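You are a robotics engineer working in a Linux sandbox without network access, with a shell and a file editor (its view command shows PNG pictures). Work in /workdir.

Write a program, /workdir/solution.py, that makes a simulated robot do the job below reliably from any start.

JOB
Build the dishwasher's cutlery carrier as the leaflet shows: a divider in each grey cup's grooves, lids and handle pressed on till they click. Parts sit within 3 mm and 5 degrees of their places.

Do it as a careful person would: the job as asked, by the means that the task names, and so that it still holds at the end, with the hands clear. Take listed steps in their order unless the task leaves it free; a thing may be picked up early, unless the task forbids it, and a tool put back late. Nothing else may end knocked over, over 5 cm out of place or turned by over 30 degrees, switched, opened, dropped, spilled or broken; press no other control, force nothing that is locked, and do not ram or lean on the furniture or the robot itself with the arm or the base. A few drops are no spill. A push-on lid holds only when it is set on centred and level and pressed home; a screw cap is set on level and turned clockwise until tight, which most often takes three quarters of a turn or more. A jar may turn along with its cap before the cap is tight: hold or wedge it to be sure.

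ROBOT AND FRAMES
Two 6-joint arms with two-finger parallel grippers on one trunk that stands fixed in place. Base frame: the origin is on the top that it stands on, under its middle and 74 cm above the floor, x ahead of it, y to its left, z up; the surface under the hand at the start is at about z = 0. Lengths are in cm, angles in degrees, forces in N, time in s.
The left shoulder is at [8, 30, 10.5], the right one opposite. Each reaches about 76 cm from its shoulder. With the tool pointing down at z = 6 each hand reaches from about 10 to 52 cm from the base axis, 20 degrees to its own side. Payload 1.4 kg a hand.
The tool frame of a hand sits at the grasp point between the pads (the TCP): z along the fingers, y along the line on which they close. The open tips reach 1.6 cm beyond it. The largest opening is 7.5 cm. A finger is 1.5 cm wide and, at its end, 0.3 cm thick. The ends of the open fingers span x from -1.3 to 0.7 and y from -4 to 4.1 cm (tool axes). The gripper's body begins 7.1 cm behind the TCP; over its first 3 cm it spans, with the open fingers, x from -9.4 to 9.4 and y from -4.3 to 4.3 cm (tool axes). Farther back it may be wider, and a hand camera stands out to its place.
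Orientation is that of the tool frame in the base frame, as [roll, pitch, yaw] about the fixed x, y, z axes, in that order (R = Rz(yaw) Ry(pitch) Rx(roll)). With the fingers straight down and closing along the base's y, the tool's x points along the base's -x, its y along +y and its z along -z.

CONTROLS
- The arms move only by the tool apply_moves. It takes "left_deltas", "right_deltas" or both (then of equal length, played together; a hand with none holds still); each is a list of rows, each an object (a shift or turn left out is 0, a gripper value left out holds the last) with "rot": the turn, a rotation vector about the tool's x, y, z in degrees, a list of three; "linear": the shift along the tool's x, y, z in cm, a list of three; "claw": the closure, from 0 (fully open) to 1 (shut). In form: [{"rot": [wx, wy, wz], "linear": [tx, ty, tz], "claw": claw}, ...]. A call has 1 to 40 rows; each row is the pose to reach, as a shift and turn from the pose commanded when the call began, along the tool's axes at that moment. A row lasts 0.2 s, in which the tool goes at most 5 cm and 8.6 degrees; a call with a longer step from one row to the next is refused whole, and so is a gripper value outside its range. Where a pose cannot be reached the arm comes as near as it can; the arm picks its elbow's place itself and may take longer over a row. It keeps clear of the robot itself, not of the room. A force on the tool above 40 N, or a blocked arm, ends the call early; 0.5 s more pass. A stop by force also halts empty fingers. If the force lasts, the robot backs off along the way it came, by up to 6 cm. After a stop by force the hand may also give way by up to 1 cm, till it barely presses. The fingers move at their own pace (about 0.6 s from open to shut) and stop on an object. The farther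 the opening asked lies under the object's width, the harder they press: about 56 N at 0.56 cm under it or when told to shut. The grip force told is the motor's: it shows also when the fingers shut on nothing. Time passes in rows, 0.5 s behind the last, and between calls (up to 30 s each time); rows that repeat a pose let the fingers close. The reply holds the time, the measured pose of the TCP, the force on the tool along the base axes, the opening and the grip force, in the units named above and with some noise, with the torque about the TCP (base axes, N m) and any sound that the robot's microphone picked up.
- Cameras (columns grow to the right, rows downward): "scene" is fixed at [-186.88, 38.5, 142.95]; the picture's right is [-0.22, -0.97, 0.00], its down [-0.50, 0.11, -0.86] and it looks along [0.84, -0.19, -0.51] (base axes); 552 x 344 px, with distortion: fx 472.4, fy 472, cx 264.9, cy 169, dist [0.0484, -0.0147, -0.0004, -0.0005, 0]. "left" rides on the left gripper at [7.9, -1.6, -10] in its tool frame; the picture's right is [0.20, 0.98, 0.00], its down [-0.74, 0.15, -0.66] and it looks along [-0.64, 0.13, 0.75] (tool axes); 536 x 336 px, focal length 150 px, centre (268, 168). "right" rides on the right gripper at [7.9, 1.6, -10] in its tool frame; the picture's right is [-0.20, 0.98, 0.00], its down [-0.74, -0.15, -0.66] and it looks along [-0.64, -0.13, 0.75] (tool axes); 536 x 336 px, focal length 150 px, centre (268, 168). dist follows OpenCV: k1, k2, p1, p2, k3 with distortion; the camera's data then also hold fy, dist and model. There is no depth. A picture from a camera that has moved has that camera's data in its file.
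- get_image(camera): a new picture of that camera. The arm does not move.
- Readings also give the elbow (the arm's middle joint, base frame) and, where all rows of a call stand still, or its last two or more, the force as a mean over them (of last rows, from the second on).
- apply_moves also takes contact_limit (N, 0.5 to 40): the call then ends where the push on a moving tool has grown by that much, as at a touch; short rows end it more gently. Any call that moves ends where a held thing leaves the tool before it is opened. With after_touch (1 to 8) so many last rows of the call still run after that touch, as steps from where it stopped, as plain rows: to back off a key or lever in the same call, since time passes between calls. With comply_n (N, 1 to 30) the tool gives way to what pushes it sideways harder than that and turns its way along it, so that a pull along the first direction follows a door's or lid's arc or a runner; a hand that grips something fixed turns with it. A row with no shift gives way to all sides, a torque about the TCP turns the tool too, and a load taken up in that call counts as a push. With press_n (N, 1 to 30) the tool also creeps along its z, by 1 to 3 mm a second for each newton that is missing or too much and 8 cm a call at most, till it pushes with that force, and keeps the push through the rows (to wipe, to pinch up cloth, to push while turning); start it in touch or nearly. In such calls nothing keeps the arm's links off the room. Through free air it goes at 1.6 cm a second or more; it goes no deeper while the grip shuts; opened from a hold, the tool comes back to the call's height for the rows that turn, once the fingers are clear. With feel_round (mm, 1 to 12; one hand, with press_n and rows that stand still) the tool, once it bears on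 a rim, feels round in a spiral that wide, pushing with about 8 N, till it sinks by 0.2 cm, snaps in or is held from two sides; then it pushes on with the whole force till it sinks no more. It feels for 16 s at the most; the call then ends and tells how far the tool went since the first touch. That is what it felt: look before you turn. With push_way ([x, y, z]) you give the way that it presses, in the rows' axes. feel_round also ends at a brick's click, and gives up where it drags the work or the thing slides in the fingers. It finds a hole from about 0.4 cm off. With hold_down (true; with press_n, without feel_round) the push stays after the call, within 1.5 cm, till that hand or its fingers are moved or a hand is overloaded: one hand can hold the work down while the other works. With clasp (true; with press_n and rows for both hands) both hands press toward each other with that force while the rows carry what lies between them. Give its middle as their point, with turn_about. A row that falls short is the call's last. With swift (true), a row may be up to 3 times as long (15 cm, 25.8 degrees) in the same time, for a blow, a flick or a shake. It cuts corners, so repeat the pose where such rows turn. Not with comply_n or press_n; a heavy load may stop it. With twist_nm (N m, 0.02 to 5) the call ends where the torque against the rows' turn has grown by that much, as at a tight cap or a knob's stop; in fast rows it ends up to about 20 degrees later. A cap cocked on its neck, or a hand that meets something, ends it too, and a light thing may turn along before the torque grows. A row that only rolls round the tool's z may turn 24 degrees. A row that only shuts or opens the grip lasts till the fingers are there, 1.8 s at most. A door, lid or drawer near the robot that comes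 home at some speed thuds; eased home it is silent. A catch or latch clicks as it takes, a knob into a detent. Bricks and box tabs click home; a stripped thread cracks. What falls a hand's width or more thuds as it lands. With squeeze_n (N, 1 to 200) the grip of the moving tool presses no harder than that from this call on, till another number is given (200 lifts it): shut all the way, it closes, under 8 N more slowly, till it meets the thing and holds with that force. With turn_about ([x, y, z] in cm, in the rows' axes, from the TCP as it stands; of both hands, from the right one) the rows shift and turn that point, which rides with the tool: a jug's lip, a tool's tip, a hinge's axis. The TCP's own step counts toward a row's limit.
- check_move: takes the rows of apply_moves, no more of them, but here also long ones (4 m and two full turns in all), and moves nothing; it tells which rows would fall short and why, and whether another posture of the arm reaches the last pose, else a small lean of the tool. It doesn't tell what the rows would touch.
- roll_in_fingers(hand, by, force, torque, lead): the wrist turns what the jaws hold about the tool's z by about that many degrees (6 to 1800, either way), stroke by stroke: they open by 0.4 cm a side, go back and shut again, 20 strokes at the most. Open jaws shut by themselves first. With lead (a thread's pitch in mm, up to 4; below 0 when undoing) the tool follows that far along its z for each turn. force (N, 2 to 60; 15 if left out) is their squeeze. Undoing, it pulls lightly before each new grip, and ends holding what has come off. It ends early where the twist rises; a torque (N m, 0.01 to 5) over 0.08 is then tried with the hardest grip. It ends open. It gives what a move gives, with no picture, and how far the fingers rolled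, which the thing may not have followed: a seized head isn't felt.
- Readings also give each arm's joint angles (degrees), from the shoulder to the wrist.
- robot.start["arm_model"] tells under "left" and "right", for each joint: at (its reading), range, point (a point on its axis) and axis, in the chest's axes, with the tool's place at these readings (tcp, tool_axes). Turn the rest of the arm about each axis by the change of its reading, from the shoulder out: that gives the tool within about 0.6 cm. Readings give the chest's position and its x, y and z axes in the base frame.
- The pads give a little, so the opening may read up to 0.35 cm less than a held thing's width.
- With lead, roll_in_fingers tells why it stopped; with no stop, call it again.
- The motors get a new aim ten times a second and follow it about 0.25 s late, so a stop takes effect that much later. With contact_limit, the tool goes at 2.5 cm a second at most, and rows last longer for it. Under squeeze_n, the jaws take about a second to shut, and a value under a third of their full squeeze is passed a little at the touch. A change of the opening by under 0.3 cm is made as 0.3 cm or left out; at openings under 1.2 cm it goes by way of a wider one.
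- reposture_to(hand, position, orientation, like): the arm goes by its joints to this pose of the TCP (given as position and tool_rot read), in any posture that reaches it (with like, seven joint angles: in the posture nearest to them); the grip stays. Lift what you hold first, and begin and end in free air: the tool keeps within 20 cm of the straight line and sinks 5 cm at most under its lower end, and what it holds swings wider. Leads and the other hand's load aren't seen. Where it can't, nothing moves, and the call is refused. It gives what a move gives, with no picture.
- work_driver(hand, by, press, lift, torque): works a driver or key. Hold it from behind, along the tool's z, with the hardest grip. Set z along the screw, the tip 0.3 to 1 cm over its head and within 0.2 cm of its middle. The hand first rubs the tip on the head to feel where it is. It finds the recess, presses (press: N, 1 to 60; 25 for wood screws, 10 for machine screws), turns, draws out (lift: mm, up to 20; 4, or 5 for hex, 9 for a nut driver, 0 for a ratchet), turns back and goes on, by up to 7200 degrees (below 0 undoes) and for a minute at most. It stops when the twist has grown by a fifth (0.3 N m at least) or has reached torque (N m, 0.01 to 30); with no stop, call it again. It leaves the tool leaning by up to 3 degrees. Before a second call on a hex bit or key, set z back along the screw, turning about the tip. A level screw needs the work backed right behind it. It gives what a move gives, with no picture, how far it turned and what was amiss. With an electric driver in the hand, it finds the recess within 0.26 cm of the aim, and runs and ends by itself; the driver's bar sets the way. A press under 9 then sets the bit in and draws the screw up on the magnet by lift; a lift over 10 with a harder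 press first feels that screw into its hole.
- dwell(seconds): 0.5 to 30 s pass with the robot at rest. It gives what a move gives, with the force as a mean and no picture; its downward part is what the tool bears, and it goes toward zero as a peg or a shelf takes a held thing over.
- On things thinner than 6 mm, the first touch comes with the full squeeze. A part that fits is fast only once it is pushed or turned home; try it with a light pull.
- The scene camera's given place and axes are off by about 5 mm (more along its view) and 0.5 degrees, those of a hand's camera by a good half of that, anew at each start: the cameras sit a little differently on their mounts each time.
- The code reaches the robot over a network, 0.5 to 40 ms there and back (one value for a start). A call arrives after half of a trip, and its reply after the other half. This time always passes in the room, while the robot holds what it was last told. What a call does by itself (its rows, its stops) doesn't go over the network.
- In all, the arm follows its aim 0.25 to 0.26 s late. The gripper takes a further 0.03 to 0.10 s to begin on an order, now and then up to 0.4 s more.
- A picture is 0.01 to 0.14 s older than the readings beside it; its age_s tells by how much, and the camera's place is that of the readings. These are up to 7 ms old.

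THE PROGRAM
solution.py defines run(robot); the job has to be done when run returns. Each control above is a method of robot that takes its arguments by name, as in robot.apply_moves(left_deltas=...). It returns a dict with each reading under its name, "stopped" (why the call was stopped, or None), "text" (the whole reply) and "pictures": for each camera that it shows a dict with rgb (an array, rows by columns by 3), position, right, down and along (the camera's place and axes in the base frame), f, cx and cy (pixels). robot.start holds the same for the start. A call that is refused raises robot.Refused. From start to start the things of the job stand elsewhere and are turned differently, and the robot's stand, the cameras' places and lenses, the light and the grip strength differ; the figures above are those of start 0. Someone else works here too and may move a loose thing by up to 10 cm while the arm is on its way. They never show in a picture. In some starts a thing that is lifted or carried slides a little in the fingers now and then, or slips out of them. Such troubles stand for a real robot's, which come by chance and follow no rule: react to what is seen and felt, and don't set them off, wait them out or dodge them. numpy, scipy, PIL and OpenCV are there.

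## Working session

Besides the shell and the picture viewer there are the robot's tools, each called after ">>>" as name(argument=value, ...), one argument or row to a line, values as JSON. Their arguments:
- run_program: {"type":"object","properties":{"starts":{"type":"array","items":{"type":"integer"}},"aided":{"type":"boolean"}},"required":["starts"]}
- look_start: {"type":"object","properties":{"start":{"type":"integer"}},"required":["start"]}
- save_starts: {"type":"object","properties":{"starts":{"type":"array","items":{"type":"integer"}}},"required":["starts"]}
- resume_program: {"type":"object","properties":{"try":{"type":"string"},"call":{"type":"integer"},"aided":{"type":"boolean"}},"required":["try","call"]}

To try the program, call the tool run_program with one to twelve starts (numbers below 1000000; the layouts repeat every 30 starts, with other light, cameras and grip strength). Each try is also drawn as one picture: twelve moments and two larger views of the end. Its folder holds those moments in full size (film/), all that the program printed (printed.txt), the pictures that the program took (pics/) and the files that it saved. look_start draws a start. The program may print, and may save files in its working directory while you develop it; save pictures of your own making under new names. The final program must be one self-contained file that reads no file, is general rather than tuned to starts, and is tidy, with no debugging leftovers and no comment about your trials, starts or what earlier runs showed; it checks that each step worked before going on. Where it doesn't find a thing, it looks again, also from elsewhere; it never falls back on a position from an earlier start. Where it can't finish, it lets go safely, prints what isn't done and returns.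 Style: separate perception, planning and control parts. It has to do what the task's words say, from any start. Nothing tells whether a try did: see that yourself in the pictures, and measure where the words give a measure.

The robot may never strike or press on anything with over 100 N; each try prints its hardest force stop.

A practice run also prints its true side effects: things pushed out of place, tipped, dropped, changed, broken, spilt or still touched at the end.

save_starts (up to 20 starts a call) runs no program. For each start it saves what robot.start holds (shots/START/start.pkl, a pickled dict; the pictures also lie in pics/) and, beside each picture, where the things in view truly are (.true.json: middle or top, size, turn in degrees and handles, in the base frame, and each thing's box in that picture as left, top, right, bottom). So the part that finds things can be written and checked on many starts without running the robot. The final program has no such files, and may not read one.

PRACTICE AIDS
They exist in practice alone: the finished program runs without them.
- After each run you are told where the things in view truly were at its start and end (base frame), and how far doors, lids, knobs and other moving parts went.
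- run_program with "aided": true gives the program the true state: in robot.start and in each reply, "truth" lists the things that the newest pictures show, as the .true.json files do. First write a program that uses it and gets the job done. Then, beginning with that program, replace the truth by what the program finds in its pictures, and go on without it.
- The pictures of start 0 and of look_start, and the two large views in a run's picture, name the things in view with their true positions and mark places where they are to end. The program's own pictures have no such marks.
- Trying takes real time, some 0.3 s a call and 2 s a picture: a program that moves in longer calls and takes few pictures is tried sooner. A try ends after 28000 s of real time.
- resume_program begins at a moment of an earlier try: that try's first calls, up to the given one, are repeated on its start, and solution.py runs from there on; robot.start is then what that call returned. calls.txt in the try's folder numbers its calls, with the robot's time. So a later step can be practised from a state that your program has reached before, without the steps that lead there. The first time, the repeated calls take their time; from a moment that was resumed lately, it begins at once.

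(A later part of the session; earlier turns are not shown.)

```bash
cd /workdir && cat src/f_control.py src/b_parts.py
```

```text
# ======================================================================================
# Control
# ======================================================================================

class Arm:
    """Moves one arm and keeps the world's readings up to date."""

    FRICTION = np.array([0.2, 0.25, 0.25, 0.25, 0.3, 0.25])
    STIFFNESS = np.array([80, 80, 80, 10, 10, 10])

    def __init__(self, robot, world, side):
        self.robot, self.world, self.side = robot, world, side
        self.hand = world.hands[side]
        self.hand.read(robot.start)
        self.aim, self.trim = self.hand.joints, np.zeros(6)
        self.clicked, self.latest = False, None

    def listen(self, reply):
        self.clicked |= "snap" in reply["text"]
        return reply

    def play(self, postures, opening=None, **options):
        """Commands these postures, one to a row. Returns False if the arm was stopped."""
        for first in range(0, len(postures), 40):
            batch = np.array(postures[first:first + 40])
            tools = link_frames(self.hand.sign, np.vstack([self.aim, batch]))[-1]
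            rows = [{"linear": twist[:3].tolist(), "rot": np.degrees(twist[3:]).tolist()}
                    for twist in map(to_twist, inverse(tools[0]) @ tools[1:])]
            if opening is not None:
                rows[0]["claw"] = float(1 - opening / OPEN)
            try:
                reply = self.listen(self.robot.apply_moves(**{self.side + "_deltas": rows}, **options))
            except self.robot.Refused as refusal:
                raise Setback(f"a move was refused: {refusal}") from refusal
            for hand in self.world.hands.values():
                hand.read(reply)
            self.aim, self.trim = (self.hand.joints, np.zeros(6)) if reply["stopped"] else (batch[-1], self.trim)
            self.check_load()
            if reply["stopped"]:
                return False
        return True

    def check_load(self):
        part = self.world.load(self.hand)
        if part and not self.holds(self.hand.grip):
            part.lose()
            raise Setback(f"the {part.kind.name} slipped out of the fingers")

    def holds(self, grip):
        return max(0.85 * grip.width - 0.2, 0.1) < self.hand.opening < grip.width + 0.3

    def follow(self, corners, speed=4.0, **options):
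        """Runs through postures at up to `speed` cm a row, starting and ending gently."""
        path = np.concatenate([beads_of_joints(a, b, 0.5) for a, b in zip(corners, corners[1:])])
        tools = link_frames(self.hand.sign, path)[-1]
        steps = inverse(tools[:-1]) @ tools[1:]
        turns = np.degrees(Rotation.from_matrix(steps[:, :3, :3]).magnitude())
        shifts = np.linalg.norm(steps[:, :3, 3], axis=1)
        rows = np.r_[0, np.cumsum(np.maximum(shifts / speed, turns / min(7.5, 4 * speed)) + 1e-6)]
        count = int(np.ceil(rows[-1])) + 1 + 2 * (rows[-1] > 0.7)
        paces = np.minimum(np.minimum(np.arange(1, count + 1), np.arange(count, 0, -1) - 0.3) / 2.5, 1)
        marks = np.cumsum(paces) / paces.sum() * rows[-1]
        return self.play(np.stack([np.interp(marks, rows, joint) for joint in path.T], 1), **options)

    def travel(self, goal, opening=None):
        """Goes to a posture round whatever is in the way."""
        load, dots = self.world.load(self.hand), finger_dots(max(self.hand.opening, opening or 0))
        if load:
            dots = np.concatenate([dots, carry(load.local(), load.kind.dots)])
        corners = Room(self.world, self.hand).route(self.hand.joints, goal, dots, self.world.rng)
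        self.relax()
        arrived = self.follow([self.aim, *corners[1:]], 3.0 if load else 4.0, opening=opening)
        self.relax()
        if not arrived or np.abs(self.hand.joints - goal).max() > 8:
            raise Setback(f"the {self.side} arm was stopped on its way")

    def relax(self):
        """In free air the arm rests where it is told to, so there the readings can set a lost aim right."""
        self.trim = np.zeros(6)
        if np.abs(self.aim - self.hand.joints).max() > 1.0:
            self.aim = self.hand.joints

    def joints_for(self, tool):
        joints = self.hand.joints_for(tool)
        if np.min(joint_room(joints)) < 0.7:
            raise Setback(f"out of the {self.side} arm's reach")
        return joints

    def slide(self, *tools, speed=1.5, **options):
        """Takes the tool along straight lines, leading each joint by what its friction holds back."""
        corners = [self.aim]
        last, joints = self.hand.pose(), self.hand.joints
        for tool in tools:
            count = int(np.ceil(max(np.divide(gap(last, tool), (1.0, 3.0))) + 1e-6))
            postures = self.joints_for(np.array([between(last, tool, (k + 1) / count) for k in range(count)]))
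            leads = self.FRICTION * np.tanh(np.diff(np.vstack([joints, postures]), axis=0) / 0.08)
            corners += list(postures + self.trim + leads)
            last, joints = tool, postures[-1]
        return self.follow(corners, speed, **options)

    def settle(self, tool, within=0.1, point=np.zeros(3), tries=3):
        """Slides to a pose and corrects till a point of the tool lies that near its place."""
        for _ in range(tries):
            if not self.slide(tool):
                raise Setback(f"the {self.side} hand met something")
            self.trim = np.clip(self.trim + 0.5 * (self.joints_for(tool) - self.hand.joints), -1.5, 1.5)
            miss = carry(self.hand.pose(), point[None])[0] - carry(tool, point[None])[0]
            if np.linalg.norm(miss * [1, 1, 0.7]) < within and gap(self.hand.pose(), tool)[1] < 0.7:
                break

    def press(self, point):
        """Pushes straight down on a point, harder and harder till something clicks, and tells whether it did.

        Each soft joint is led by as much as it takes to bring up the force.
        """
        rest = self.hand.joints + self.trim
        axes = joint_axes(self.hand.sign, self.hand.frames(self.hand.joints))
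        per_newton = -np.degrees((axes[2] + axes[3] * point[1] - axes[4] * point[0]) / 100 / self.STIFFNESS)
        for newtons in (10, 18, 24, 29, 34, 39):
            clicked_before = self.clicked
            if not self.follow([self.aim, rest + newtons * per_newton], 0.6) or clicked_before:
                break
        self.follow([self.aim, rest], 1.0)
        return self.clicked

    def rise(self):
        """Takes the gripper's body straight up from where it starts, then draws the arm in."""
        start, body = link_frames(self.hand.sign, self.aim)[-1], shift(-3, 0, -8)
        outward = turn("z", -self.hand.sign * self.aim[0])
        postures = []
        for share in np.linspace(0.1, 1, 10):
            pose = raised(start @ body, share * max(34 - (start @ body)[2, 3], 0))
            pose[:3, :3] = (outward @ turn("y", -35 * share) @ inverse(outward) @ pose)[:3, :3]
            postures.append(solve_joints(self.hand.sign, pose @ inverse(body)))
        self.follow([self.aim, *postures, survey_joints(self.hand.sign, self.aim[0])])

    def grip(self):
        self.play([self.aim], 0, squeeze_n=40)

    def set_opening(self, opening, **options):
        self.play([self.aim] * 2, opening, **options)

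    def picture(self):
        shot = self.listen(self.robot.get_image(camera=self.side))["pictures"][self.side]
        self.latest = Picture(shot, self.hand)
        return self.latest

    def look(self, *wanted):
        return self.world.track(self.hand, self.picture(), wanted)


# ======================================================================================
# The parts
# ======================================================================================

class Solid:
    """A shape that is symmetric in x and y, built by adding and cutting out boxes in turn.

    A box is (x0, x1, y0, y1, z0, z1, filled). The shape keeps points along its edges;
    their salience is the share of them that is worth looking for.
    """

    def __init__(self, boxes, spacing=0.3):
        mirrored = [(np.round([sorted((sx * b[0], sx * b[1])), sorted((sy * b[2], sy * b[3])), b[4:6]], 3), b[6])
                    for b in boxes for sx in (1, -1) for sy in (1, -1)]
        self.cuts = [np.unique([ends[axis] for ends, _ in mirrored]) for axis in range(3)]
        self.filled = np.zeros([len(c) + 1 for c in self.cuts], bool)
        for ends, filled in mirrored:
            self.filled[tuple(slice(*np.searchsorted(c, e) + 1) for c, e in zip(self.cuts, ends))] = filled
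        self.low, self.high = (np.array([c[end] for c in self.cuts]) for end in (0, -1))
        rows = np.concatenate([row for axis in range(3) for row in self._edges(axis, spacing)])
        self.points, self.along, self.outward = rows[:, :3], rows[:, 3:6], rows[:, 6:9]
        self.convex, self.salience = rows[:, 9] > 0, np.ones(len(rows))

    def _edges(self, a, spacing):
        """Yields rows of point, direction, outward signs and convexity for the edges along axis a."""
        b, c = (a + 1) % 3, (a + 2) % 3
        cells = self.filled.transpose(a, b, c).astype(int)
        codes = cells[:, :-1, :-1] + 2 * cells[:, 1:, :-1] + 4 * cells[:, :-1, 1:] + 8 * cells[:, 1:, 1:]
        corners = {1: (1, 1, 1), 2: (-1, 1, 1), 4: (1, -1, 1), 8: (-1, -1, 1),
                   14: (-1, -1, 0), 13: (1, -1, 0), 11: (-1, 1, 0), 7: (1, 1, 0)}
        for j, k in zip(*np.nonzero(np.isin(codes, list(corners)).any(0))):
            stop = 0
            for code, run in itertools.groupby(codes[:, j, k]):
                start, stop = stop, stop + len(list(run))
                if code not in corners:
                    continue
                first, last = self.cuts[a][start - 1], self.cuts[a][stop - 1]
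                if last - first > 0.32:
                    rows = np.zeros((max(1, round((last - first) / spacing)), 10))
                    rows[:, a] = first + (np.arange(len(rows)) + 0.5) / len(rows) * (last - first)
                    rows[:, [b, c, 3 + a]] = self.cuts[b][j], self.cuts[c][k], 1
                    rows[:, [6 + b, 6 + c, 9]] = corners[code]
                    yield rows

    def hides(self, eye, points):
        """Whether the shape lies between the eye and each point."""
        rays = points - eye
        rays[np.abs(rays) < 1e-9] = 1e-9
        ends = np.stack([self.low - eye, self.high - eye])[:, None] / rays
        near, far = np.maximum(ends.min(0).max(1), 0), np.minimum(ends.max(0).min(1), 1)
        hidden = np.zeros(len(points), bool)
        index = np.nonzero(near < far)[0]
        if len(index):
            rays = rays[index]
            steps = np.concatenate([(c - e) / r[:, None] for c, e, r in zip(self.cuts, eye, rays.T)], 1)
            steps = np.sort(np.clip(steps, near[index, None], far[index, None]), 1)
            row, column = np.nonzero(np.diff(steps) > 1e-6)
            middles = eye + (steps[row, column] + steps[row, column + 1])[:, None] / 2 * rays[row]
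            inside = self.filled[tuple(np.searchsorted(c, m) for c, m in zip(self.cuts, middles.T))]
            hidden[index[row[inside]]] = True
        return hidden


CUBE = np.array(list(itertools.product((-1, 1), repeat=3)))
WOOD, GREY, GREEN, BLUE = range(4)


class Kind:
    """A sort of thing: its plain body (boxes), the hue of each box and the openings that detail it.

    The roughness tells how far the true thing may differ from this shape. Its ends are the ways up that look alike.
    """

    def __init__(self, name, hues, body, details=(), spacing=0.3, roughness=0.02):
        self.name, self.rest, self.least_quality = name, np.eye(4), 0.2
        self.plain = Solid([box + (True,) for box in body], spacing)
        self.fine = Solid([box + (True,) for box in body] + list(details), spacing)
        self.fine.salience[cKDTree(self.plain.points).query(self.fine.points)[0] > 0.6 * spacing] = 0.3
        corners = np.reshape(body, (-1, 3, 2))
        self.box_middles, self.box_halves = corners.mean(2), np.diff(corners)[..., 0] / 2
        grids = [itertools.product(*(beads([a], [b], 1.5)[:, 0] for a, b in box)) for box in corners]
        grid = np.array([point for grid in grids for point in grid])
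        self.dots = np.unique(np.round(np.concatenate([grid, grid * [-1, -1, 1]]), 2), axis=0)
        self.middle = (self.plain.low + self.plain.high) / 2
        self.upended, self.ends = shift(*2 * self.middle) @ turn("x", 180), [np.eye(4)]
        self.roughness = roughness ** 2 * spread(1, 1, 1, 4, 4, 4, about=shift(*self.middle))
        self.boxes = np.array([(middle + half * CUBE) * [way, way, 1]
                               for middle, half in zip(self.box_middles, self.box_halves) for way in (1, -1)])
        self.box_hues = np.repeat(np.broadcast_to(hues, len(body)), 2)

    def distance(self, points):
        """How far points in the thing's own axes are from its body; below zero inside it."""
        folded = np.c_[np.abs(points[:, :2]), points[:, 2]]
        beyond = np.abs(folded[:, None] - self.box_middles) - self.box_halves
        return (np.linalg.norm(np.maximum(beyond, 0), axis=2) + np.minimum(beyond.max(2), 0)).min(1)


def holes(xs, ys, zs):
    return [(*x, *y, *z, False) for x in xs for y in ys for z in zs]


def slots(middles, width):
    return [(m - width / 2, m + width / 2) for m in middles]


CUP_HEIGHT, CUP_FLOOR = 10.0, 0.3
CUP_BODY = [(2.6, 2.9, -4.5, 4.5, 0, 10), (-2.9, 2.9, 4.2, 4.5, 0, 10), (-2.9, 2.9, -4.5, 4.5, 0, 0.3)]
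CUP_SLOTS = (holes(slots((0, 1.04, 2.08), 0.4), [(4.2, 4.5)], [(1, 3.6), (4.2, 8.8)])
             + holes([(2.6, 2.9)], slots(0.975 * np.arange(0.5, 4), 0.4), [(1, 3.6), (4.2, 8.8)]))
LID_BODY = [(-2.9, 2.9, -4.5, 4.5, 0.7, 1), (-1.5, 1.5, -0.57, 0.57, 1, 2.6)]
LID_SKIRT = [(2.4, 2.55, 0, 4.15, 0, 0.7, True), (0, 2.55, 4.0, 4.15, 0, 0.7, True)]

GREY_CUP = Kind("grey cup", GREY, CUP_BODY, CUP_SLOTS)
GREEN_CUP = Kind("green cup", GREEN, CUP_BODY, CUP_SLOTS)
BLUE_LID = Kind("slotted lid", BLUE, LID_BODY,
                LID_SKIRT + holes([(0, 0.8), (1.13, 2.4)], [(0.17, 2.08), (2.42, 4)], [(0.7, 1)]))
GREEN_LID = Kind("mesh lid", GREEN, LID_BODY, LID_SKIRT)
DIVIDER = Kind("divider", GREY, [(-2.55, 2.55, -0.13, 0.13, 0, 8.9)],
               holes([(0, 0.26), (0.76, 1.28), (1.78, 2.05)], [(0, 0.13)], [(0.5, 4.2), (4.7, 8.4)]))
FRAME = Kind("frame", GREY,
             [(-12.5, 12.5, -4.85, 4.85, 0, 0.35), (-12.5, 12.5, 4.62, 4.85, 0, 2.85),
              (-0.1, 0.1, -4.85, 4.85, 0, 2.85), (6.1, 6.3, -4.85, 4.85, 0, 2.85),
              (12.3, 12.5, -4.85, 4.85, 0, 2.85), (13.0, 14.45, -1.43, 1.43, 0, 3.6)],
             holes([(k * 1.045 + 0.21, min(k * 1.045 + 0.84, 12.1)) for k in range(12)],
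                   [(0.2, 2.22), (2.62, 4.4)], [(0, 0.35)])
             + [(12.5, 14.8, 0, 1.2, 0, 0.35, True), (12.5, 13.0, 0, 0.8, 0, 2.5, True),
                (13.27, 14.2, 0, 1.18, 0.35, 3.6, False)])
HANDLE = Kind("handle", (GREY, GREY, BLUE),
              [(13.45, 14.05, -1, 1, 0, 17.6), (-14.05, 14.05, -1, 1, 16.95, 17.6),
               (-5.5, 5.5, -1.15, 1.15, 16.05, 17.75)])
DIVIDER_STAND = Kind("divider stand", WOOD,
                     [(-11.5, 11.5, -3, 3, 0, 1.2), (-3, 3, -0.6, 0.6, 0, 3), (4.8, 10.8, -0.6, 0.6, 0, 3)],
                     spacing=0.5, roughness=0.15)
HANDLE_STAND = Kind("handle stand", WOOD, [(-15, 15, -3, 3, 0, 1.2), (13, 14.5, -1.45, 1.45, 0, 3.4)],
                    spacing=0.5, roughness=0.12)
LEAFLET = Kind("leaflet", GREY, [(-21, 21, -0.1, 0.1, 0, 30)], spacing=1.0, roughness=0.4)
TRUNK = Kind("trunk", GREY, [(-5.5, 5.5, -5.5, 5.5, 0, 7), (-3.5, 3.5, -3.5, 3.5, 0, 12), (-2, 2, -2, 2, 0, 70)],
             spacing=3)
GRIPPER = Solid([(0, 1.6, 0, 0.8, -1.8, 1.4, True), (0, 3, 0, 2, -5.6, -1.8, True), (0, 6, 0, 4.5, -20, -5.6, True)], 3)

LEAFLET.rest, LEAFLET.least_quality, HANDLE.least_quality = turn("x", 30), 0.15, 0.11
DIVIDER.ends.append(DIVIDER.upended)

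CUPS, LIDS = (GREY_CUP, GREEN_CUP), (BLUE_LID, GREEN_LID)
STAND_FLOOR, DIVIDER_PITCH = 1.2, 7.8
FRAME_FLOOR, FRAME_WALL, SOCKET_TOP, BAY_PITCH = 0.4, 2.85, 3.6, 6.2
LID_SKIRT_HEIGHT, GROOVE_DEPTH = 0.7, 8.65
CLICKING, CARRIED = (*LIDS, HANDLE), (*CUPS, *LIDS, DIVIDER, HANDLE)
PROUD = 0.4
HANDLE_OUTLINE = np.array([(x, 0, z) for x in (-14, 14) for z in (0, 9, 17.6)] + [(x, 0, 17.6) for x in (-7, 0, 7)])
```

```bash
cd /workdir && cat src/c_perception.py
```

```text
# ======================================================================================
# Perception
# ======================================================================================

class Picture:
    """A hand camera's picture, prepared for measuring edges and colours."""

    def __init__(self, shot, hand):
        rgb = shot["rgb"].astype(np.float32)
        self.height, self.width = rgb.shape[:2]
        self.focal, self.centre = shot["f"], np.array([shot["cx"], shot["cy"]]) - 0.5
        self.tone = cv2.GaussianBlur(np.log(rgb + 20), (0, 0), 0.6)
        self.rgb, self.hand, self.joints, self.opening = rgb, hand, hand.joints, hand.opening
        slopes = np.hypot(*np.gradient(self.tone.mean(2)))
        self.contrast = np.clip(0.2 * np.percentile(slopes, 97), 0.035, 0.06)

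    def blind(self):
        """Marks the pixels that the camera's own hand takes up."""
        mask = np.zeros((self.height, self.width), np.uint8)
        housing = np.array([[73, 168], [-47, 168], [-87, 128], [-117, 83], [-104, 56], [108, 56], [103, 108]])
        cv2.fillPoly(mask, [np.int32(housing * [-self.hand.sign, 1] + self.centre + 0.5)], 1)
        for corners in finger_corners(self.opening):
            for piece in (corners[:8], corners[4:]):
                pixels = np.int32(np.round(self.project(carry(inverse(self.hand.mount()), piece))))
                cv2.fillConvexPoly(mask, cv2.convexHull(pixels), 1)
        return cv2.dilate(mask, np.ones((5, 5), np.uint8))

    def to_camera(self):
        return inverse(self.hand.camera_at(self.joints))

    def size_of(self, kind, pose):
        """How large a thing at this pose in the camera shows."""
        points = carry(pose, kind.plain.points[::8])
        return np.sum(self.shows(points) / np.maximum(np.linalg.norm(points, axis=1), 15) ** 2)

    def project(self, points):
        return self.focal * points[..., :2] / np.maximum(points[..., 2:], 0.5) + self.centre

    def shows(self, points):
        """Whether points (in the camera's axes) fall into the free part of the picture."""
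        pixels = self.project(points)
        inside = (points[..., 2] > 1.5) & (pixels > 2).all(-1) & (pixels < [self.width - 3, self.height - 3]).all(-1)
        return inside & (self.lookup(self.blind, pixels) == 0)

    def lookup(self, layer, pixels):
        columns = np.clip(pixels[..., 0] + 0.5, 0, self.width - 1).astype(int)
        rows = np.clip(pixels[..., 1] + 0.5, 0, self.height - 1).astype(int)
        return layer[rows, columns]

    def hues(self):
        """Each pixel's class of colour; the hand's dark grey housing gives the white balance."""
        housing = self.rgb[-28:-4, self.width // 2 - 18:self.width // 2 + 18].mean((0, 1))
        tone = np.log(cv2.GaussianBlur(self.rgb, (0, 0), 0.7) + 5) - np.log(housing + 5)
        chroma = tone[..., [0, 2]] - tone[..., [1]]
        classes = {WOOD: (0.2, -0.22), GREY: (0, 0), GREEN: (-0.7, -0.06), BLUE: (-0.4, 0.4)}
        return np.argmin([np.sum((chroma - np.float32(classes[hue])) ** 2, -1) for hue in sorted(classes)], 0)

    def directions(self):
        """For each pixel and eight directions, how well an edge nearby runs that way."""
        grey = self.tone.mean(2, keepdims=True)
        vivid = grey + 2 * (self.tone - grey)
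        dx, dy = (cv2.Sobel(vivid, -1, *order, scale=1 / 8) for order in ((1, 0), (0, 1)))
        xx, yy, xy = (np.mean(product, 2) for product in (dx * dx, dy * dy, dx * dy))
        strength, across = (xx + yy) / (xx + yy + 0.05 ** 2), np.arctan2(2 * xy, xx - yy)
        layers = np.dstack([strength * np.maximum(-np.cos(across - k * np.pi / 4), 0) ** 3 for k in range(8)])
        layers = cv2.GaussianBlur(cv2.dilate(np.float32(layers), np.ones((3, 3))), (0, 0), 1.0)
        return layers - 0.5 * cv2.blur(layers, (15, 15))

    def runs_along(self, points, ahead):
        """How well an edge runs from each point (in the camera's axes) toward the one ahead of it."""
        pixels = self.project(points)
        run = self.project(ahead) - pixels
        direction = np.round(np.arctan2(run[..., 1:], run[..., :1]) * 8 / np.pi).astype(int) % 8
        return np.take_along_axis(self.lookup(self.directions, pixels), direction, -1)[..., 0]

    def edges_across(self, pixels, normals, reach):
        """Scans across each pixel in half-pixel steps: the edges' offsets and strengths (0 to 1)."""
        steps = np.arange(-reach - 1, reach + 1.1, 0.5, dtype=np.float32)
        line = np.float32(pixels)[:, None] + steps[:, None] * np.float32(normals)[:, None]
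        sideways = np.float32(normals[:, None, ::-1] * [1, -1])
        profile = sum(cv2.remap(self.tone, line + k * sideways, None, cv2.INTER_LINEAR,
                                borderMode=cv2.BORDER_REPLICATE) for k in (-1, 0, 1)) / 3
        red, green, blue = np.moveaxis(profile[:, 2:] - profile[:, :-2], -1, 0)
        grey = (red + green + blue) / 3
        slope = np.sqrt(grey ** 2 + 4 * ((red - grey) ** 2 + (green - grey) ** 2 + (blue - grey) ** 2))
        before, here, after = slope[:, :-2], slope[:, 1:-1], slope[:, 2:]
        peak = (here >= after) & (here > before)
        offsets = steps[2:-2] + 0.25 * peak * (before - after) / np.minimum(before - 2 * here + after, -1e-6)
        return offsets, peak * here ** 2 / (here ** 2 + self.contrast ** 2)


class Edges:
    """Points on a thing's edges, in its own axes, that a picture should show."""

    def __init__(self, picture, points, along):
        self.picture, self.points, self.along = picture, points, along
        self.share, self.clarity = 1.0, np.ones(len(points))

    @classmethod
    def in_view(cls, picture, solid, pose, screens=(), most=600):
        """The solid's edges that neither it nor the screens (solid, pose in the camera) hide."""
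        eye = inverse(pose)[:3, 3]
        facing = ((eye - solid.points) * solid.outward > 0).sum(1)
        index = np.nonzero(np.where(solid.convex, facing > 0, facing == 2))[0]
        lifted = solid.points + 0.02 * solid.outward
        index = index[~solid.hides(eye, lifted[index])]
        unscreened = max(len(index), 1)
        index = index[picture.shows(carry(pose, solid.points[index]))]
        for other, other_pose in screens:
            camera = inverse(other_pose)
            index = index[~other.hides(camera[:3, 3], carry(camera @ pose, lifted[index]))]
        tally = np.cumsum(solid.salience[index])
        chosen = index[np.diff(np.floor(tally * min(most / max(tally.max(initial=0), 1), 1)), prepend=0) > 0]
        edges = cls(picture, solid.points[chosen], solid.along[chosen])
        edges.share = len(index) / unscreened
        if len(index):
            edges.discount_crowded(pose, solid.points[index], solid.along[index])
        return edges

    def discount_crowded(self, pose, points, along):
        """Trusts an edge less where a parallel one runs too near for the picture to tell them apart."""
        pixels, normals, _, _ = self.linearise(pose)
        apart = np.float32(self.picture.project(carry(pose, points)))[None] - np.float32(pixels)[:, None]
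        across = np.abs(apart[..., 0] * normals[:, :1] + apart[..., 1] * normals[:, 1:])
        lengthwise = np.abs(apart[..., 0] * normals[:, 1:] - apart[..., 1] * normals[:, :1])
        rival = (across > 0.4) & (lengthwise < 2.5) & (self.along @ along.T > 0.5)
        self.clarity = np.clip((np.where(rival, across, 9).min(1) / 2.5) ** 2, 0.15, 1)

    def linearise(self, pose):
        """Pixels, normals, the pixels' shift along these per twist of the thing, and weights."""
        points, along = carry(pose, self.points), self.along @ pose[:3, :3].T
        depth = np.maximum(points[:, 2:], 1.0)
        tangents = along[:, :2] * depth - points[:, :2] * along[:, 2:]
        lengths = np.linalg.norm(tangents, axis=1, keepdims=True) + 1e-9
        normals = tangents[:, ::-1] * [-1, 1] / lengths
        scale = self.picture.focal / depth
        gradient = np.c_[normals, -(normals * points[:, :2] / depth).sum(1)] * scale @ pose[:3, :3]
        weights = np.minimum(0.15 * lengths * scale / depth, 1)[:, 0] * self.clarity
        return self.picture.project(points), normals, np.c_[gradient, np.cross(self.points, gradient)], weights

    def doubt(self, pose, covariance):
        """How many pixels the edges may be off."""
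        _, _, jacobian, weights = self.linearise(pose)
        return np.sqrt(np.average((jacobian @ covariance * jacobian).sum(1), weights=weights))

    def match(self, poses):
        """A quick score for each of many poses."""
        points, ahead = (carry(np.float32(poses), np.float32(self.points + k * self.along)) for k in (0, 0.2))
        return np.mean(self.picture.runs_along(points, ahead) * self.picture.shows(points), 1)

    def search(self, pose, twist, covariance, scale, rng):
        """The best of many twists that move the edges by about `scale` pixels."""
        pixels, normals, jacobian, weights = self.linearise(pose @ from_twist(twist))
        prior = np.linalg.inv(covariance)
        narrowed = np.linalg.inv(prior + jacobian.T * weights @ jacobian / (weights.sum() * scale ** 2))
        trials = rng.standard_normal((700, 6)) @ np.linalg.cholesky(narrowed).T * 1.3
        trials[0] = 0
        reach, width = np.ceil(3 * scale), max(0.8, scale / 3)
        _, strengths = self.picture.edges_across(pixels, normals, reach)
        table = np.zeros_like(strengths)
        for k in range(-int(4 * width), int(4 * width) + 1):
            np.maximum(table, np.roll(strengths, k, 1) * np.float32(np.exp(-(k / width) ** 2 / 8)), out=table)
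        table[:, [0, -1]] = 0.2
        columns = np.clip(2 * (np.float32(trials) @ np.float32(jacobian.T) + reach) + 0.5, 0, table.shape[1] - 1)
        scores = table[np.arange(len(table)), columns.astype(np.int32)] @ weights / weights.sum()
        trials += twist
        return trials[np.argmax(scores - 0.004 * (trials @ prior * trials).sum(1))]

    def refine(self, pose, twist, covariance):
        """Draws the edges onto the nearest ones in the picture: twist, its information and a score."""
        prior = np.linalg.inv(covariance)
        for width in (1.5, 1.2, 1.0, 0.8, 0.8):
            pixels, normals, jacobian, weights = self.linearise(pose @ from_twist(twist))
            offsets, strengths = self.picture.edges_across(pixels, normals, np.ceil(2.5 * width))
            strengths = strengths * np.exp(-0.5 * (offsets / width) ** 2)
            best = np.arange(len(pixels)), strengths.argmax(1)
            independent = 30 / (30 + weights.sum())
            weighted = jacobian.T * weights * strengths[best] * independent / (0.5 * width) ** 2
            information = weighted @ jacobian
            twist = twist + np.linalg.solve(information + prior, weighted @ offsets[best] - prior @ twist)
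        return twist, information, np.average(strengths[best], weights=weights)


class Fit:
    """Where a picture shows a thing that was expected at `pose` in the camera, give or take `covariance`."""

    def __init__(self, picture, kind, pose, covariance, screens, rng):
        self.score = self.size = self.doubt = 0.0
        edges, twist = Edges.in_view(picture, kind.plain, pose, screens, 250), np.zeros(6)
        self.share = edges.share
        if len(edges.points) < 15:
            return
        self.doubt = edges.doubt(pose, covariance)
        scale = min(1.5 * self.doubt, 14)
        while scale > 4:
            twist = edges.search(pose, twist, covariance, scale, rng)
            scale /= 2
        edges = Edges.in_view(picture, kind.fine, pose @ from_twist(twist), screens)
        if len(edges.points) < 15:
            return
        while scale > 1.2:
            twist = edges.search(pose, twist, covariance, scale, rng)
            scale /= 2
        twist, information, self.score = edges.refine(pose, twist, covariance)
        trust = np.linalg.inv(np.eye(6) + information @ kind.roughness)
        self.information, self.pull = trust @ information, trust @ np.linalg.solve(covariance, twist)
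        self.pose = pose @ from_twist(twist)
        self.size = edges.linearise(self.pose)[3].sum()

    def good(self):
        """A strong match, the stronger where it could have caught the wrong edges."""
        return self.size > 25 and self.score > (0.45 if self.share > 0.55 or self.doubt < 2.5 else 0.62)


def mean_score(fits):
    return sum(fit.size * fit.score for fit in fits) / (sum(fit.size for fit in fits) + 1)


class Hand:
    """What is known of one arm: its readings, and by how much the true hand lies off them."""

    BASE, OFFSET, SAG, PLAY, TOOL, MOUNT = (slice(k, k + 6) for k in range(0, 36, 6))
    PLAY_COVARIANCE = np.diag([0.15, 0.15, 0.2, 0.25, 0.3, 0.3]) ** 2

    def __init__(self, world, side):
        self.world, self.side, self.sign = world, side, SIDES[side]
        mean = np.zeros(36)
        mean[self.BASE] = 0, 0, -0.3, 0, np.radians(-1.1), 0
        mean[self.SAG] = 0, 0.07, 0.07, 0.5, 0.15, 0
        self.slot = world.extend(mean, block_diag(
            spread(0.8, 0.3, 0.4, 0.3, 0.5, 0.3), np.diag([0.5, 0.6, 1, 1, 1.3, 2]) ** 2,
            np.diag([0.01, 0.04, 0.1, 0.2, 0.2, 0.01]) ** 2, self.PLAY_COVARIANCE,
            spread(0.25, 0.25, 0.3, 0.3, 0.3, 0.3), spread(0.15, 0.16, 0.25, 0.2, 0.2, 0.2)))
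        self.joints, self.opening, self.grip = np.zeros(6), OPEN, None

    def read(self, reply):
        tool = shift(*reply[self.side + "_position"])
        tool[:3, :3] = Rotation.from_euler("xyz", reply[self.side + "_tool_rot"], degrees=True).as_matrix()
        joints, finer = np.delete(reply[self.side + "_joint angles"], 2), solve_joints(self.sign, tool)
        if np.all(np.abs(finer - joints) < 1):
            joints = finer
        self.assume(joints)
        self.opening = reply[self.side + "_grip_width"]

    def assume(self, joints):
        """Takes the arm to stand at these readings; the joints' play is forgotten as far as they differ."""
        moved = np.abs(joints - self.joints)
        kept = np.exp(-(moved + 0.3 * moved.max()) / 25)
        self.world.fade(self.slot[self.PLAY], kept, self.PLAY_COVARIANCE * (1 - kept ** 2))
        self.joints = joints

    def frames(self, joints):
        """The true frames of links and tool at these joint readings."""
        errors = self.world.state[self.slot]
        sag = errors[self.SAG] * gravity_torques(self.sign, link_frames(self.sign, joints))
        base = arm_base(self.sign) @ from_twist(errors[self.BASE]) @ inverse(arm_base(self.sign))
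        frames = [base @ f for f in link_frames(self.sign, joints + errors[self.OFFSET] + errors[self.PLAY] + sag)]
        frames[-1] = frames[-1] @ from_twist(errors[self.TOOL])
        return frames

    def joints_for(self, tool):
        """The joint readings at which the tool truly has this pose (or array of poses)."""
        joints = wanted = solve_joints(self.sign, tool)
        for _ in range(3):
            joints = joints + wanted - solve_joints(self.sign, self.frames(joints)[-1])
        return joints

    def pose(self):
        return self.frames(self.joints)[-1]

    def mount(self):
        return camera_mount(self.sign) @ from_twist(self.world.state[self.slot[self.MOUNT]])

    def camera_at(self, joints):
        return self.frames(joints)[-1] @ self.mount()

    def camera(self):
        return self.camera_at(self.joints)

    def locate(self):
        """The tool's pose, and its twist in the base frame per change of the world's state."""
        frames = self.frames(self.joints)
        per_degree = np.radians(joint_axes(self.sign, frames))
        torques = gravity_torques(self.sign, frames)
        jacobian = np.zeros((6, len(self.world.state)))
        jacobian[:, self.slot[:self.MOUNT.start]] = np.hstack([
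            adjoint(arm_base(self.sign)), per_degree, per_degree * torques, per_degree, adjoint(frames[-1])])
        return frames[-1], jacobian

    def locate_camera(self):
        tool, jacobian = self.locate()
        camera = tool @ self.mount()
        jacobian[:, self.slot[self.MOUNT]] = adjoint(camera)
        return camera, jacobian


class Part:
    """A thing whose pose is tracked: on the table, in a hand or seated in another part."""

    def __init__(self, world, kind):
        self.world, self.kind = world, kind
        self.found, self.tumbled, self.hints = False, False, []
        self.slot = world.extend(np.zeros(6), np.eye(6))
        self.parent, self.anchor, self.slack = None, np.eye(4), np.zeros((6, 6))

    def put(self, parent, pose, covariance, slack=None):
        """Sets the pose anew, in the axes of the parent (None for the table).

        The slack tells how the part may shift unnoticed; it is the covariance if left out.
        """
        self.parent, self.anchor, self.slack = parent, pose, covariance if slack is None else slack
        self.world.fade(self.slot, np.zeros(6), covariance)
        self.found = True

    def lay(self, pose, sigma=0.3):
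        """Sets the pose anew as one of rest: standing on the table, or lying anyhow."""
        self.tumbled = not np.allclose(pose[2], self.kind.rest[2], atol=0.02)
        if not self.tumbled:
            level = inverse(pose) @ shift(*pose[:2, 3], 0)
            self.put(None, pose, spread(sigma, sigma, 0.01, 0.03, 0.03, min(10 * sigma, 30), about=level),
                     spread(0.3, 0.3, 0.002, 0.01, 0.01, 3, about=level))
        else:
            loose = spread(1, 1, 1, 10, 10, 10, about=shift(*self.kind.middle))
            self.put(None, pose, sigma ** 2 * loose, 0.07 * loose)

    def lose(self):
        """Keeps the part's place only as a hint where to look for it."""
        self.hints.append(carry(self.pose(), self.kind.middle[None])[0])
        self.put(None, self.pose(), np.eye(6))
        self.found = False

    def root(self):
        """The part at the bottom of the assembly that this one is in."""
        return self.parent.root() if isinstance(self.parent, Part) else self

    def members(self):
        return [part for part in self.world.stock if part.root() is self]

    def loosen(self, covariance):
        self.world.fade(self.slot, np.ones(6), covariance)

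    def slips(self, count):
        """Random motions of the part in its own axes, well beyond its slack; in a seat, it can only rise."""
        twists = self.world.rng.multivariate_normal(np.zeros(6), 9 * self.slack, count, method="eigh")
        if isinstance(self.parent, Part):
            twists[:, 2] = np.abs(twists[:, 2])
        return np.linalg.matrix_power(np.array([from_twist(twist / 8) for twist in twists]), 8)

    def local(self):
        return self.anchor @ from_twist(self.world.state[self.slot])

    def pose(self):
        return self.local() if self.parent is None else self.parent.pose() @ self.local()

    def locate(self):
        pose, jacobian = np.eye(4), np.zeros((6, len(self.world.state)))
        if self.parent is not None:
            pose, jacobian = self.parent.locate()
        pose = pose @ self.local()
        jacobian[:, self.slot] = adjoint(pose)
        return pose, jacobian


class World:
    """A Kalman filter over both arms' errors and the poses of all things found."""

    def __init__(self):
        self.state, self.covariance = np.zeros(0), np.zeros((0, 0))
        self.rng = np.random.default_rng(0)
        self.hands = {side: Hand(self, side) for side in SIDES}
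        self.stock = []

    @property
    def parts(self):
        """The things whose place is known."""
        return [part for part in self.stock if part.root().found]

    def missing(self):
        return [part for part in self.stock if part.root() is part and not part.found]

    def extend(self, mean, covariance):
        self.state, self.covariance = np.r_[self.state, mean], block_diag(self.covariance, covariance)
        return np.arange(len(self.state))[-len(mean):]

    def fade(self, slot, kept, covariance):
        self.state[slot] *= kept
        self.covariance[slot] *= kept[:, None]
        self.covariance[:, slot] *= kept
        self.covariance[np.ix_(slot, slot)] += covariance

    def add(self, kind):
        self.stock.append(Part(self, kind))
        return self.stock[-1]

    def all(self, kind):
        return [part for part in self.parts if part.kind is kind]

    def other(self, hand):
        return next(other for other in self.hands.values() if other is not hand)

    def load(self, hand):
        """The part in that hand, if any."""
        return next((part for part in self.parts if part.parent is hand), None)

    def seen_from(self, hand, thing):
        """A thing's pose in the hand's camera, and its own twist per change of the state."""
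        camera, camera_jacobian = hand.locate_camera()
        pose, jacobian = thing.locate()
        return inverse(camera) @ pose, adjoint(inverse(pose)) @ (jacobian - camera_jacobian)

    def absorb(self, hand, thing, measured, information, pull):
        """Corrects the state by a fit: the thing's pose in the camera, and which way the edges still pull it."""
        start = self.state.copy()
        for _ in range(2):
            pose, jacobian = self.seen_from(hand, thing)
            cross = self.covariance @ jacobian.T
            gain = cross @ np.linalg.inv(np.eye(6) + information @ jacobian @ cross)
            miss = to_twist(inverse(pose) @ measured) + jacobian @ (self.state - start)
            self.state = start + gain @ (pull + information @ miss)
        self.covariance -= gain @ information @ cross.T
        self.covariance = (self.covariance + self.covariance.T) / 2

    def measure_mount(self, hand, picture):
        """Finds how the camera sits on the open hand from the hand's outline."""
        lines = HAND_OUTLINE * [1, -hand.sign, 1]
        points = np.concatenate([np.linspace(a, b, 21)[1::2] for a, b in lines])
        along = np.repeat(lines[:, 1] - lines[:, 0], 10, 0)
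        edges = Edges(picture, points, along / np.linalg.norm(along, axis=1, keepdims=True))
        pose, jacobian = self.seen_from(hand, hand)
        covariance, twist = jacobian @ self.covariance @ jacobian.T, np.zeros(6)
        for scale in (6, 3, 1.5):
            twist = edges.search(pose, twist, covariance, scale, self.rng)
        twist, information, score = edges.refine(pose, twist, covariance)
        if score > 0.45:
            self.absorb(hand, hand, pose @ from_twist(twist), information, np.linalg.solve(covariance, twist))

    @contextlib.contextmanager
    def as_in(self, picture):
        """Takes the arm to stand, for a while, as it did when it took an earlier picture."""
        now = picture.hand.joints
        picture.hand.assume(picture.joints)
        yield picture.hand
        picture.hand.assume(now)

    @contextlib.contextmanager
    def on_trial(self, missing):
        """Undoes what is learnt while a missing thing is tried at some place."""
        before = self.state.copy(), self.covariance.copy()
        yield
        (self.state, self.covariance), missing.found = before, False

    def poses_in(self, hand):
        """Each known thing's pose in the hand's camera."""
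        camera = inverse(hand.camera())
        return {part: camera @ part.pose() for part in self.parts}

    def screens(self, hand, part):
        """The shapes that may hide a part from the hand's camera, with their poses in it."""
        gripper = GRIPPER, inverse(hand.camera()) @ self.other(hand).pose() @ shift(-1, 0, 0)
        others = [(other.kind.plain, pose) for other, pose in self.poses_in(hand).items() if other is not part]
        return others + [gripper]

    def largest_first(self, hand, picture):
        poses = self.poses_in(hand)
        return sorted(poses, key=lambda part: -picture.size_of(part.kind, poses[part]))

    def fit(self, hand, picture, part):
        """Fits one part where it is expected, and takes a good fit in."""
        pose, jacobian = self.seen_from(hand, part)
        fit = Fit(picture, part.kind, pose, jacobian @ self.covariance @ jacobian.T, self.screens(hand, part), self.rng)
        if fit.good():
            self.absorb(hand, part, fit.pose, fit.information, fit.pull)
        return fit

    def likely_slips(self, hand, picture, link, part):
        """The wide motions of a link that bring one of its parts best onto the picture's edges."""
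        pose, own, slips = self.seen_from(hand, part)[0], inverse(link.pose()) @ part.pose(), link.slips(2500)
        edges = Edges.in_view(picture, part.kind.plain, pose, self.screens(hand, part), 100)
        return slips[np.argsort(-edges.match(pose @ inverse(own) @ slips @ own))[:3]] if len(edges.points) else []

    def follow(self, hand, picture, link, parts, widely=False):
        """Fits the parts that move with a link: as expected or, if that suits them all clearly better, shifted.

        A seated link can only be found to stand proud of its seat.
        """
        def moment():
            return self.state.copy(), self.covariance.copy(), link.anchor

        def outcome(handicap):
            fits = {part: self.fit(hand, picture, part) for part in parts}
            rating = mean_score(fits.values()) - handicap
            possible = link.root() is link or link.pose()[2, 3] > height + PROUD
            shown = link.parent is hand or any(fit.good() for fit in fits.values())
            if not handicap or possible and shown and rating > 0.42:
                outcomes.append((rating, fits, moment()))
            self.state, self.covariance, link.anchor = start[0].copy(), start[1].copy(), start[2]

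        start, height, outcomes = moment(), link.pose()[2, 3], []
        outcome(0)
        plain_to_see = [part for part, fit in outcomes[0][1].items() if fit.share > 0.25]
        if plain_to_see and widely:
            for slip in self.likely_slips(hand, picture, link, plain_to_see[0]):
                link.put(link.parent, link.local() @ slip, link.slack / 2, link.slack)
                outcome(0.08 if link.parent is hand else 0.12)
        elif plain_to_see and outcomes[0][0] < 0.7:
            link.loosen(link.slack)
            outcome(0.05)
        _, fits, (self.state, self.covariance, link.anchor) = max(outcomes, key=lambda result: result[0])
        return fits

    def track(self, hand, picture, wanted=(), most=6):
        """Fits the wanted things and those that show best, what the other hand holds last, and returns their fits."""
        order = [part for rank, part in enumerate(self.largest_first(hand, picture)) if rank < most or part in wanted]
        order.sort(key=lambda part: part.parent is self.other(hand))
        assemblies, fits = {}, {}
        for part in order:
            assemblies.setdefault(part.root(), []).append(part)
        for root, parts in assemblies.items():
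            fits.update(self.follow(hand, picture, root, parts))
        for part in order:
            if fits[part].size > 40 and (part in wanted or part.root() is not part and fits[part].share > 0.5):
                for link, parts in {part.root(): assemblies.pop(part.root(), []), part: [part]}.items():
                    if parts and mean_score([fits[member] for member in parts]) < 0.55:
                        fits.update(self.follow(hand, picture, link, parts, widely=True))
        return fits
```

```bash
cd /workdir && cat src/d_search.py
```

```text
class View:
    """A picture, where its camera stood, and what the known things hide in it."""

    def __init__(self, world, picture):
        self.picture = picture
        self.to_camera = picture.to_camera()
        self.nearest = self.paint([box for part in world.parts for box in carry(part.pose(), part.kind.boxes)])

    def paint(self, boxes, values=None):
        """A layer that holds, for each pixel, the value (or else the distance) of the nearest box there."""
        layer = np.full(self.picture.blind.shape, np.inf, np.float32)
        boxes = carry(self.to_camera, np.reshape(boxes, (-1, 8, 3)))
        distances = np.linalg.norm(boxes, axis=2).min(1)
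        for k in np.argsort(-distances):
            if boxes[k, :, 2].min() > 0.5:
                hull = cv2.convexHull(np.int32(self.picture.project(boxes[k]) + 0.5))
                cv2.fillConvexPoly(layer, hull, float((distances if values is None else values)[k]))
        return layer

    def seen(self, poses, points):
        """Pixels of a thing's points at each pose, and how much each counts: nothing if hidden, less if far."""
        points = carry(np.float32(self.to_camera @ poses), np.float32(points))
        pixels, distances = self.picture.project(points), np.linalg.norm(points, axis=-1)
        free = self.picture.shows(points) & (distances < self.picture.lookup(self.nearest, pixels))
        return pixels, free * np.minimum(45 / distances, 1) ** 2


class Hunt:
    """Searches pictures for a thing on the table, together with what stands in it."""

    def __init__(self, world, pictures, root):
        self.views, self.rng, self.kind = [View(world, picture) for picture in pictures], world.rng, root.kind
        pieces = [(part.kind, inverse(root.pose()) @ part.pose()) for part in root.members()]
        self.boxes = np.concatenate([carry(pose, kind.boxes) for kind, pose in pieces])
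        self.hues = np.concatenate([kind.box_hues for kind, _ in pieces])
        self.probes = np.concatenate([0.6 * self.boxes[:, k] + 0.4 * self.boxes.mean(1) for k in (0, 3, 5, 6)])
        rows = np.concatenate([np.dstack([carry(pose, solid.points), carry(pose, solid.points + 0.2 * solid.along),
                                          solid.outward @ pose[:3, :3].T])[solid.convex]
                               for solid, pose in [(kind.plain, pose) for kind, pose in pieces]])
        self.edges = np.float32(np.moveaxis(rows[self.rng.permutation(len(rows))[:150]], 2, 0))
        self.enough = 0.6 * np.sqrt(len(pictures))

    def breadth(self, view, poses):
        """How much a view tells at each pose: little if it shows the thing edge-on."""
        sightlines = inverse(view.to_camera @ poses)[:, :3, 3] - self.kind.middle
        faces = 1 / (self.kind.plain.high - self.kind.plain.low)
        face_on = np.abs(sightlines) @ faces / np.linalg.norm(sightlines, axis=1) / np.linalg.norm(faces)
        return np.minimum(2.5 * face_on, 1)[:, None]

    def colouring(self, poses):
        """The share of the thing that has the right hue in the pictures, at each pose."""
        right = total = 0
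        for view in self.views:
            pixels, weights = view.seen(poses, self.probes)
            weights = weights * self.breadth(view, poses)
            right += np.mean(weights * (view.picture.lookup(view.picture.hues, pixels) == np.tile(self.hues, 4)), 1)
            total += weights.mean(1)
        return right / np.maximum(total, self.enough)

    def outline(self, poses, samples=150):
        """How well the thing's edges match the pictures, at each pose."""
        (points, ahead, outward), matched, total = self.edges[:, :samples], 0, 0
        for view in self.views:
            in_camera = np.float32(view.to_camera @ poses)
            facing = ((inverse(in_camera)[:, None, :3, 3] - points) * outward > 0.05).any(2)
            facing = facing / (facing.sum(1, keepdims=True) + 1)
            weights = view.seen(poses, points)[1] * self.breadth(view, poses) * facing
            match = view.picture.runs_along(carry(in_camera, points), carry(in_camera, ahead))
            matched, total = matched + (match * weights).sum(1), total + weights.sum(1)
        return matched / np.maximum(total, self.enough)

    def merit(self, poses):
        return self.outline(poses) + 0.4 * self.colouring(poses)

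    def standing(self, count=3):
        """The likeliest distinct poses of the thing standing on the table, with their merits."""
        def poses(rows):
            return on_table(*rows.T) @ self.kind.rest

        period = 360 if self.kind is LEAFLET else 180
        cells = np.mgrid[-14:64:1.5, -78:50:1.5, 0:1].reshape(3, -1).T
        cells = cells[self.colouring(poses(cells)) > 0.25]
        rows = (cells[:, None] + np.outer(np.arange(0, period, 15), [0, 0, 1])).reshape(-1, 3)
        colouring = self.colouring(poses(rows))
        rows, colouring = rows[colouring > 0.45], colouring[colouring > 0.45]
        rows = rows[np.argsort(-self.outline(poses(rows), 24) - 0.2 * colouring)[:1200]]
        for kept, apart, jitter in ((30, 1.5, 1.0), (10, 2.0, 0.5), (count, 2.5, 0)):
            if not len(rows):
                return []
            merits, best = self.merit(poses(rows)), []
            while len(best) < kept and merits.max() > 0:
                best.append((merits.max(), rows[merits.argmax()]))
                away = rows - best[-1][1]
                away[:, 2] = ((away[:, 2] + period / 2) % period - period / 2) / 12
                merits[np.linalg.norm(away, axis=1) < apart] = 0
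            steps = self.rng.normal(0, jitter, (30, 3)) * [0.6, 0.6, 5] * (np.arange(30) > 0)[:, None]
            rows = np.reshape([row + steps for _, row in best], (-1, 3))
        return [(merit, poses(row[None])[0]) for merit, row in best]

    def tumbled(self, near, count=6):
        """The likeliest distinct poses of the thing lying anyhow about a place, bred from random ones."""
        def jolted(poses, turns, shifts):
            motions = np.zeros_like(poses) + np.eye(4)
            motions[:, :3, :3], motions[:, :3, 3] = turns.as_matrix(), shifts
            poses = poses @ middle @ motions @ inverse(middle)
            poses[:, 2, 3] -= np.minimum(lowest(poses), 0)
            return poses

        def lowest(poses):
            return (poses[:, 2, :3] @ corners.T).min(1) + poses[:, 2, 3]

        def best_distinct(poses, merits, most):
            marks = np.c_[carry(poses, self.kind.middle[None])[:, 0] / 3, 2 * np.abs(poses[:, :3, 1:3]).reshape(-1, 6)]
            order = np.argsort(-merits)
            firsts = np.unique(np.int16(np.floor(marks[order])), axis=0, return_index=True)[1]
            return poses[order[np.sort(firsts)[:most]]]

        middle, corners, size = shift(*self.kind.middle), self.boxes.reshape(-1, 3), 80000
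        turning = 1.3 / np.linalg.norm(self.kind.middle - self.kind.plain.low)
        faces = Rotation.from_euler("xy", [(0, 0), (180, 0), (90, 0), (0, 90)], degrees=True)
        leans = Rotation.from_rotvec(self.rng.normal(0, 0.7, (size, 3)) * self.rng.uniform(0, 1, (size, 1)) ** 2)
        poses = turn("z", self.rng.uniform(0, 360, size)) @ inverse(middle)
        poses = jolted(poses, leans * faces[self.rng.integers(4, size=size)], 0)
        poses[:, :2, 3] += near[:2] + self.rng.normal(0, 6.5, (size, 2))
        poses[:, 2, 3] += 11 * self.rng.uniform(0, 1, size) ** 6 - lowest(poses)
        for kept, children, jitter, samples in ((2500, 10, 1.2, 0), (1200, 15, 0.9, 20), (500, 20, 0.6, 30),
                                                (120, 30, 0.45, 50), (30, 50, 0.25, 80), (count, 1, 0, 150)):
            merits = 0.4 * self.colouring(poses) + (self.outline(poses, samples) if samples else 0)
            poses = np.repeat(best_distinct(poses, merits, kept), children, 0)
            steps = self.rng.normal(0, jitter, (len(poses), 6))
            steps[::children] = 0
            poses = jolted(poses, Rotation.from_rotvec(turning * steps[:, :3]), steps[:, 3:])
        return poses

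    def quality(self, pose, fits):
        """Rates a fitted pose by its edges, the telling hue inside its outline and other hues just outside it."""
        boxes, hue, counts = carry(pose, self.boxes), self.hues.max(), np.zeros(4)
        for view in self.views:
            body = np.uint8(view.paint(boxes, self.hues) == hue)
            free, right = view.picture.blind == 0, view.picture.hues == hue
            inside = free & (body > 0) & (view.paint(boxes) < view.nearest)
            wide, narrow = (cv2.dilate(body, np.ones((k, k))) for k in (9, 3))
            ring = free & (wide > narrow) & np.isinf(view.nearest)
            counts += right[inside].sum(), inside.sum(), np.sum(~right[ring]), ring.sum()
        inside, outside = counts[::2] / (counts[1::2] + 10)
        score = mean_score(fits)
        self.detail = score, self.merit(pose[None])[0], inside, outside  # dev
        return score * self.merit(pose[None])[0] * min(inside / 0.8, 1) * (0.3 + 0.7 * outside)


class Sighting:
    """A place in one picture where a thing may be, though the camera's own place is still in doubt."""

    def __init__(self, world, hunt, root, pose):
        view, = hunt.views
        self.world, self.picture, self.kind, self.seen = world, view.picture, root.kind, view.to_camera @ pose
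        with world.on_trial(root), world.as_in(self.picture) as hand:
            self.lay(root)
            fit = self.apply(root)
            self.seen = world.seen_from(hand, root)[0]
            self.quality = hunt.quality(inverse(view.to_camera) @ self.seen, [fit])

    def lay(self, root):
        pose = self.picture.hand.camera() @ self.seen
        root.lay(on_table(*pose[:2, 3], heading(pose)), 10)

    def apply(self, root):
        """Takes the thing to lie in this line of sight and fits it there."""
        sightline = shift(*self.kind.middle) @ aimed(inverse(self.seen)[:3, 3] - self.kind.middle)
        information = np.linalg.inv(spread(0.5, 0.5, 4, 4, 4, 4, about=sightline))
        self.world.absorb(self.picture.hand, root, self.seen, information, np.zeros(6))
        return self.world.fit(self.picture.hand, self.picture, root)

    def shows(self, root):
        """Whether this is a known thing seen again; if so, the sighting takes over which way round it is."""
        pose, jacobian = self.world.seen_from(self.picture.hand, root)
        covariance = jacobian @ self.world.covariance @ jacobian.T + spread(0.4, 0.4, 0.4, 2, 2, 2)
        for seen in self.seen @ turn("z", [0, 180]):
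            miss = to_twist(inverse(pose) @ seen)
            if miss @ np.linalg.solve(covariance, miss) < 20:
                self.seen = seen
                return True
        return False


def taken(world, root, pose):
    """Whether a thing at this pose would stand in another one that is already known."""
    return any(np.mean(np.all(np.abs(carry(inverse(part.pose()) @ pose, root.kind.dots) - part.kind.middle)
                              < part.kind.plain.high - part.kind.middle, 1)) > 0.1
               for part in world.parts if part.root() is not root)


def calibrate(world, pictures):
    """Finds the green and blue things picture by picture, the clearest first, which ties the cameras together."""
    roots = {root.kind: root for root in world.missing() if root.kind in (GREEN_CUP, *LIDS)}
    sightings = []
    for picture, root in itertools.product(pictures, roots.values()):
        hunt = Hunt(world, [picture], root)
        sightings += [Sighting(world, hunt, root, pose) for merit, pose in hunt.standing() if merit > 0.7]
    for sighting in sorted(sightings, key=lambda sighting: -sighting.quality):
        if sighting.quality < 0.45:
            break
        with world.as_in(sighting.picture) as hand:
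            root = next(filter(sighting.shows, world.all(sighting.kind)), None)
            spare = [part for part in world.missing() if part.kind is sighting.kind]
            if root is None and spare and not taken(world, spare[0], hand.camera() @ sighting.seen):
                root = spare[0]
                sighting.lay(root)
            if root:
                sighting.apply(root)
    for root in reversed(world.parts):
        if taken(world, root, root.pose()):
            root.lose()


def fit_in_all(world, pictures, root, pose):
    """Takes a thing to lie about there and fits it and what stands in it in each picture, the nearest first."""
    root.lay(pose, 0.5)
    fits = []
    for picture in sorted(pictures, key=lambda picture: -picture.size_of(root.kind, picture.to_camera() @ pose))[:6]:
        with world.as_in(picture) as hand:
            fits += [world.fit(hand, picture, part) for part in world.largest_first(hand, picture)
                     if part.root() is root]
    return fits


def likeliest_place(world, pictures, root):
    """Where a part may have tumbled to, in a wide circle round the place where it first went missing."""
    hunt = Hunt(world, pictures, root)
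    centres = root.hints[0] + np.r_[np.zeros((1, 3)), 17 * turn("z", np.arange(0, 360, 60))[:, :3, 0]]
    poses = np.concatenate([hunt.tumbled(centre, 1) for centre in centres])
    return carry(poses[hunt.merit(poses).argmax()], root.kind.middle[None])[0]


def find(world, pictures, root, near=None, seats=(), strictness=1.0):
    """Searches the pictures together for a missing thing and tracks it if it shows.

    It may stand anywhere on the table; near a given place, it may also have tumbled or fallen into one of the seats.
    """
    def rated(pose, weight=1.0, sunk=False):
        with world.on_trial(root):
            fits = fit_in_all(world, pictures, root, pose)
            return mean_score(fits) - 0.3 if sunk else weight * hunt.quality(root.pose(), fits), root.pose()

    hunt = Hunt(world, pictures, root)
    places = [rated(pose) for _, pose in hunt.standing() if not taken(world, root, pose)]
    if near is not None and root.kind in CARRIED:
        places += [rated(pose, 0.85) for pose in hunt.tumbled(near)]
        places += [rated(pose @ root.kind.upended, 0.85) for _, pose in sorted(places, key=lambda place: -place[0])[:2]]
        places += [rated(seat.pose(), sunk=seat.depth > GROOVE_DEPTH) for seat in seats]
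    quality, pose = max(places, key=lambda place: place[0], default=(0, None))
    world.log = places  # dev
    if quality > strictness * root.kind.least_quality:
        fit_in_all(world, pictures, root, pose)
    return root.found
```

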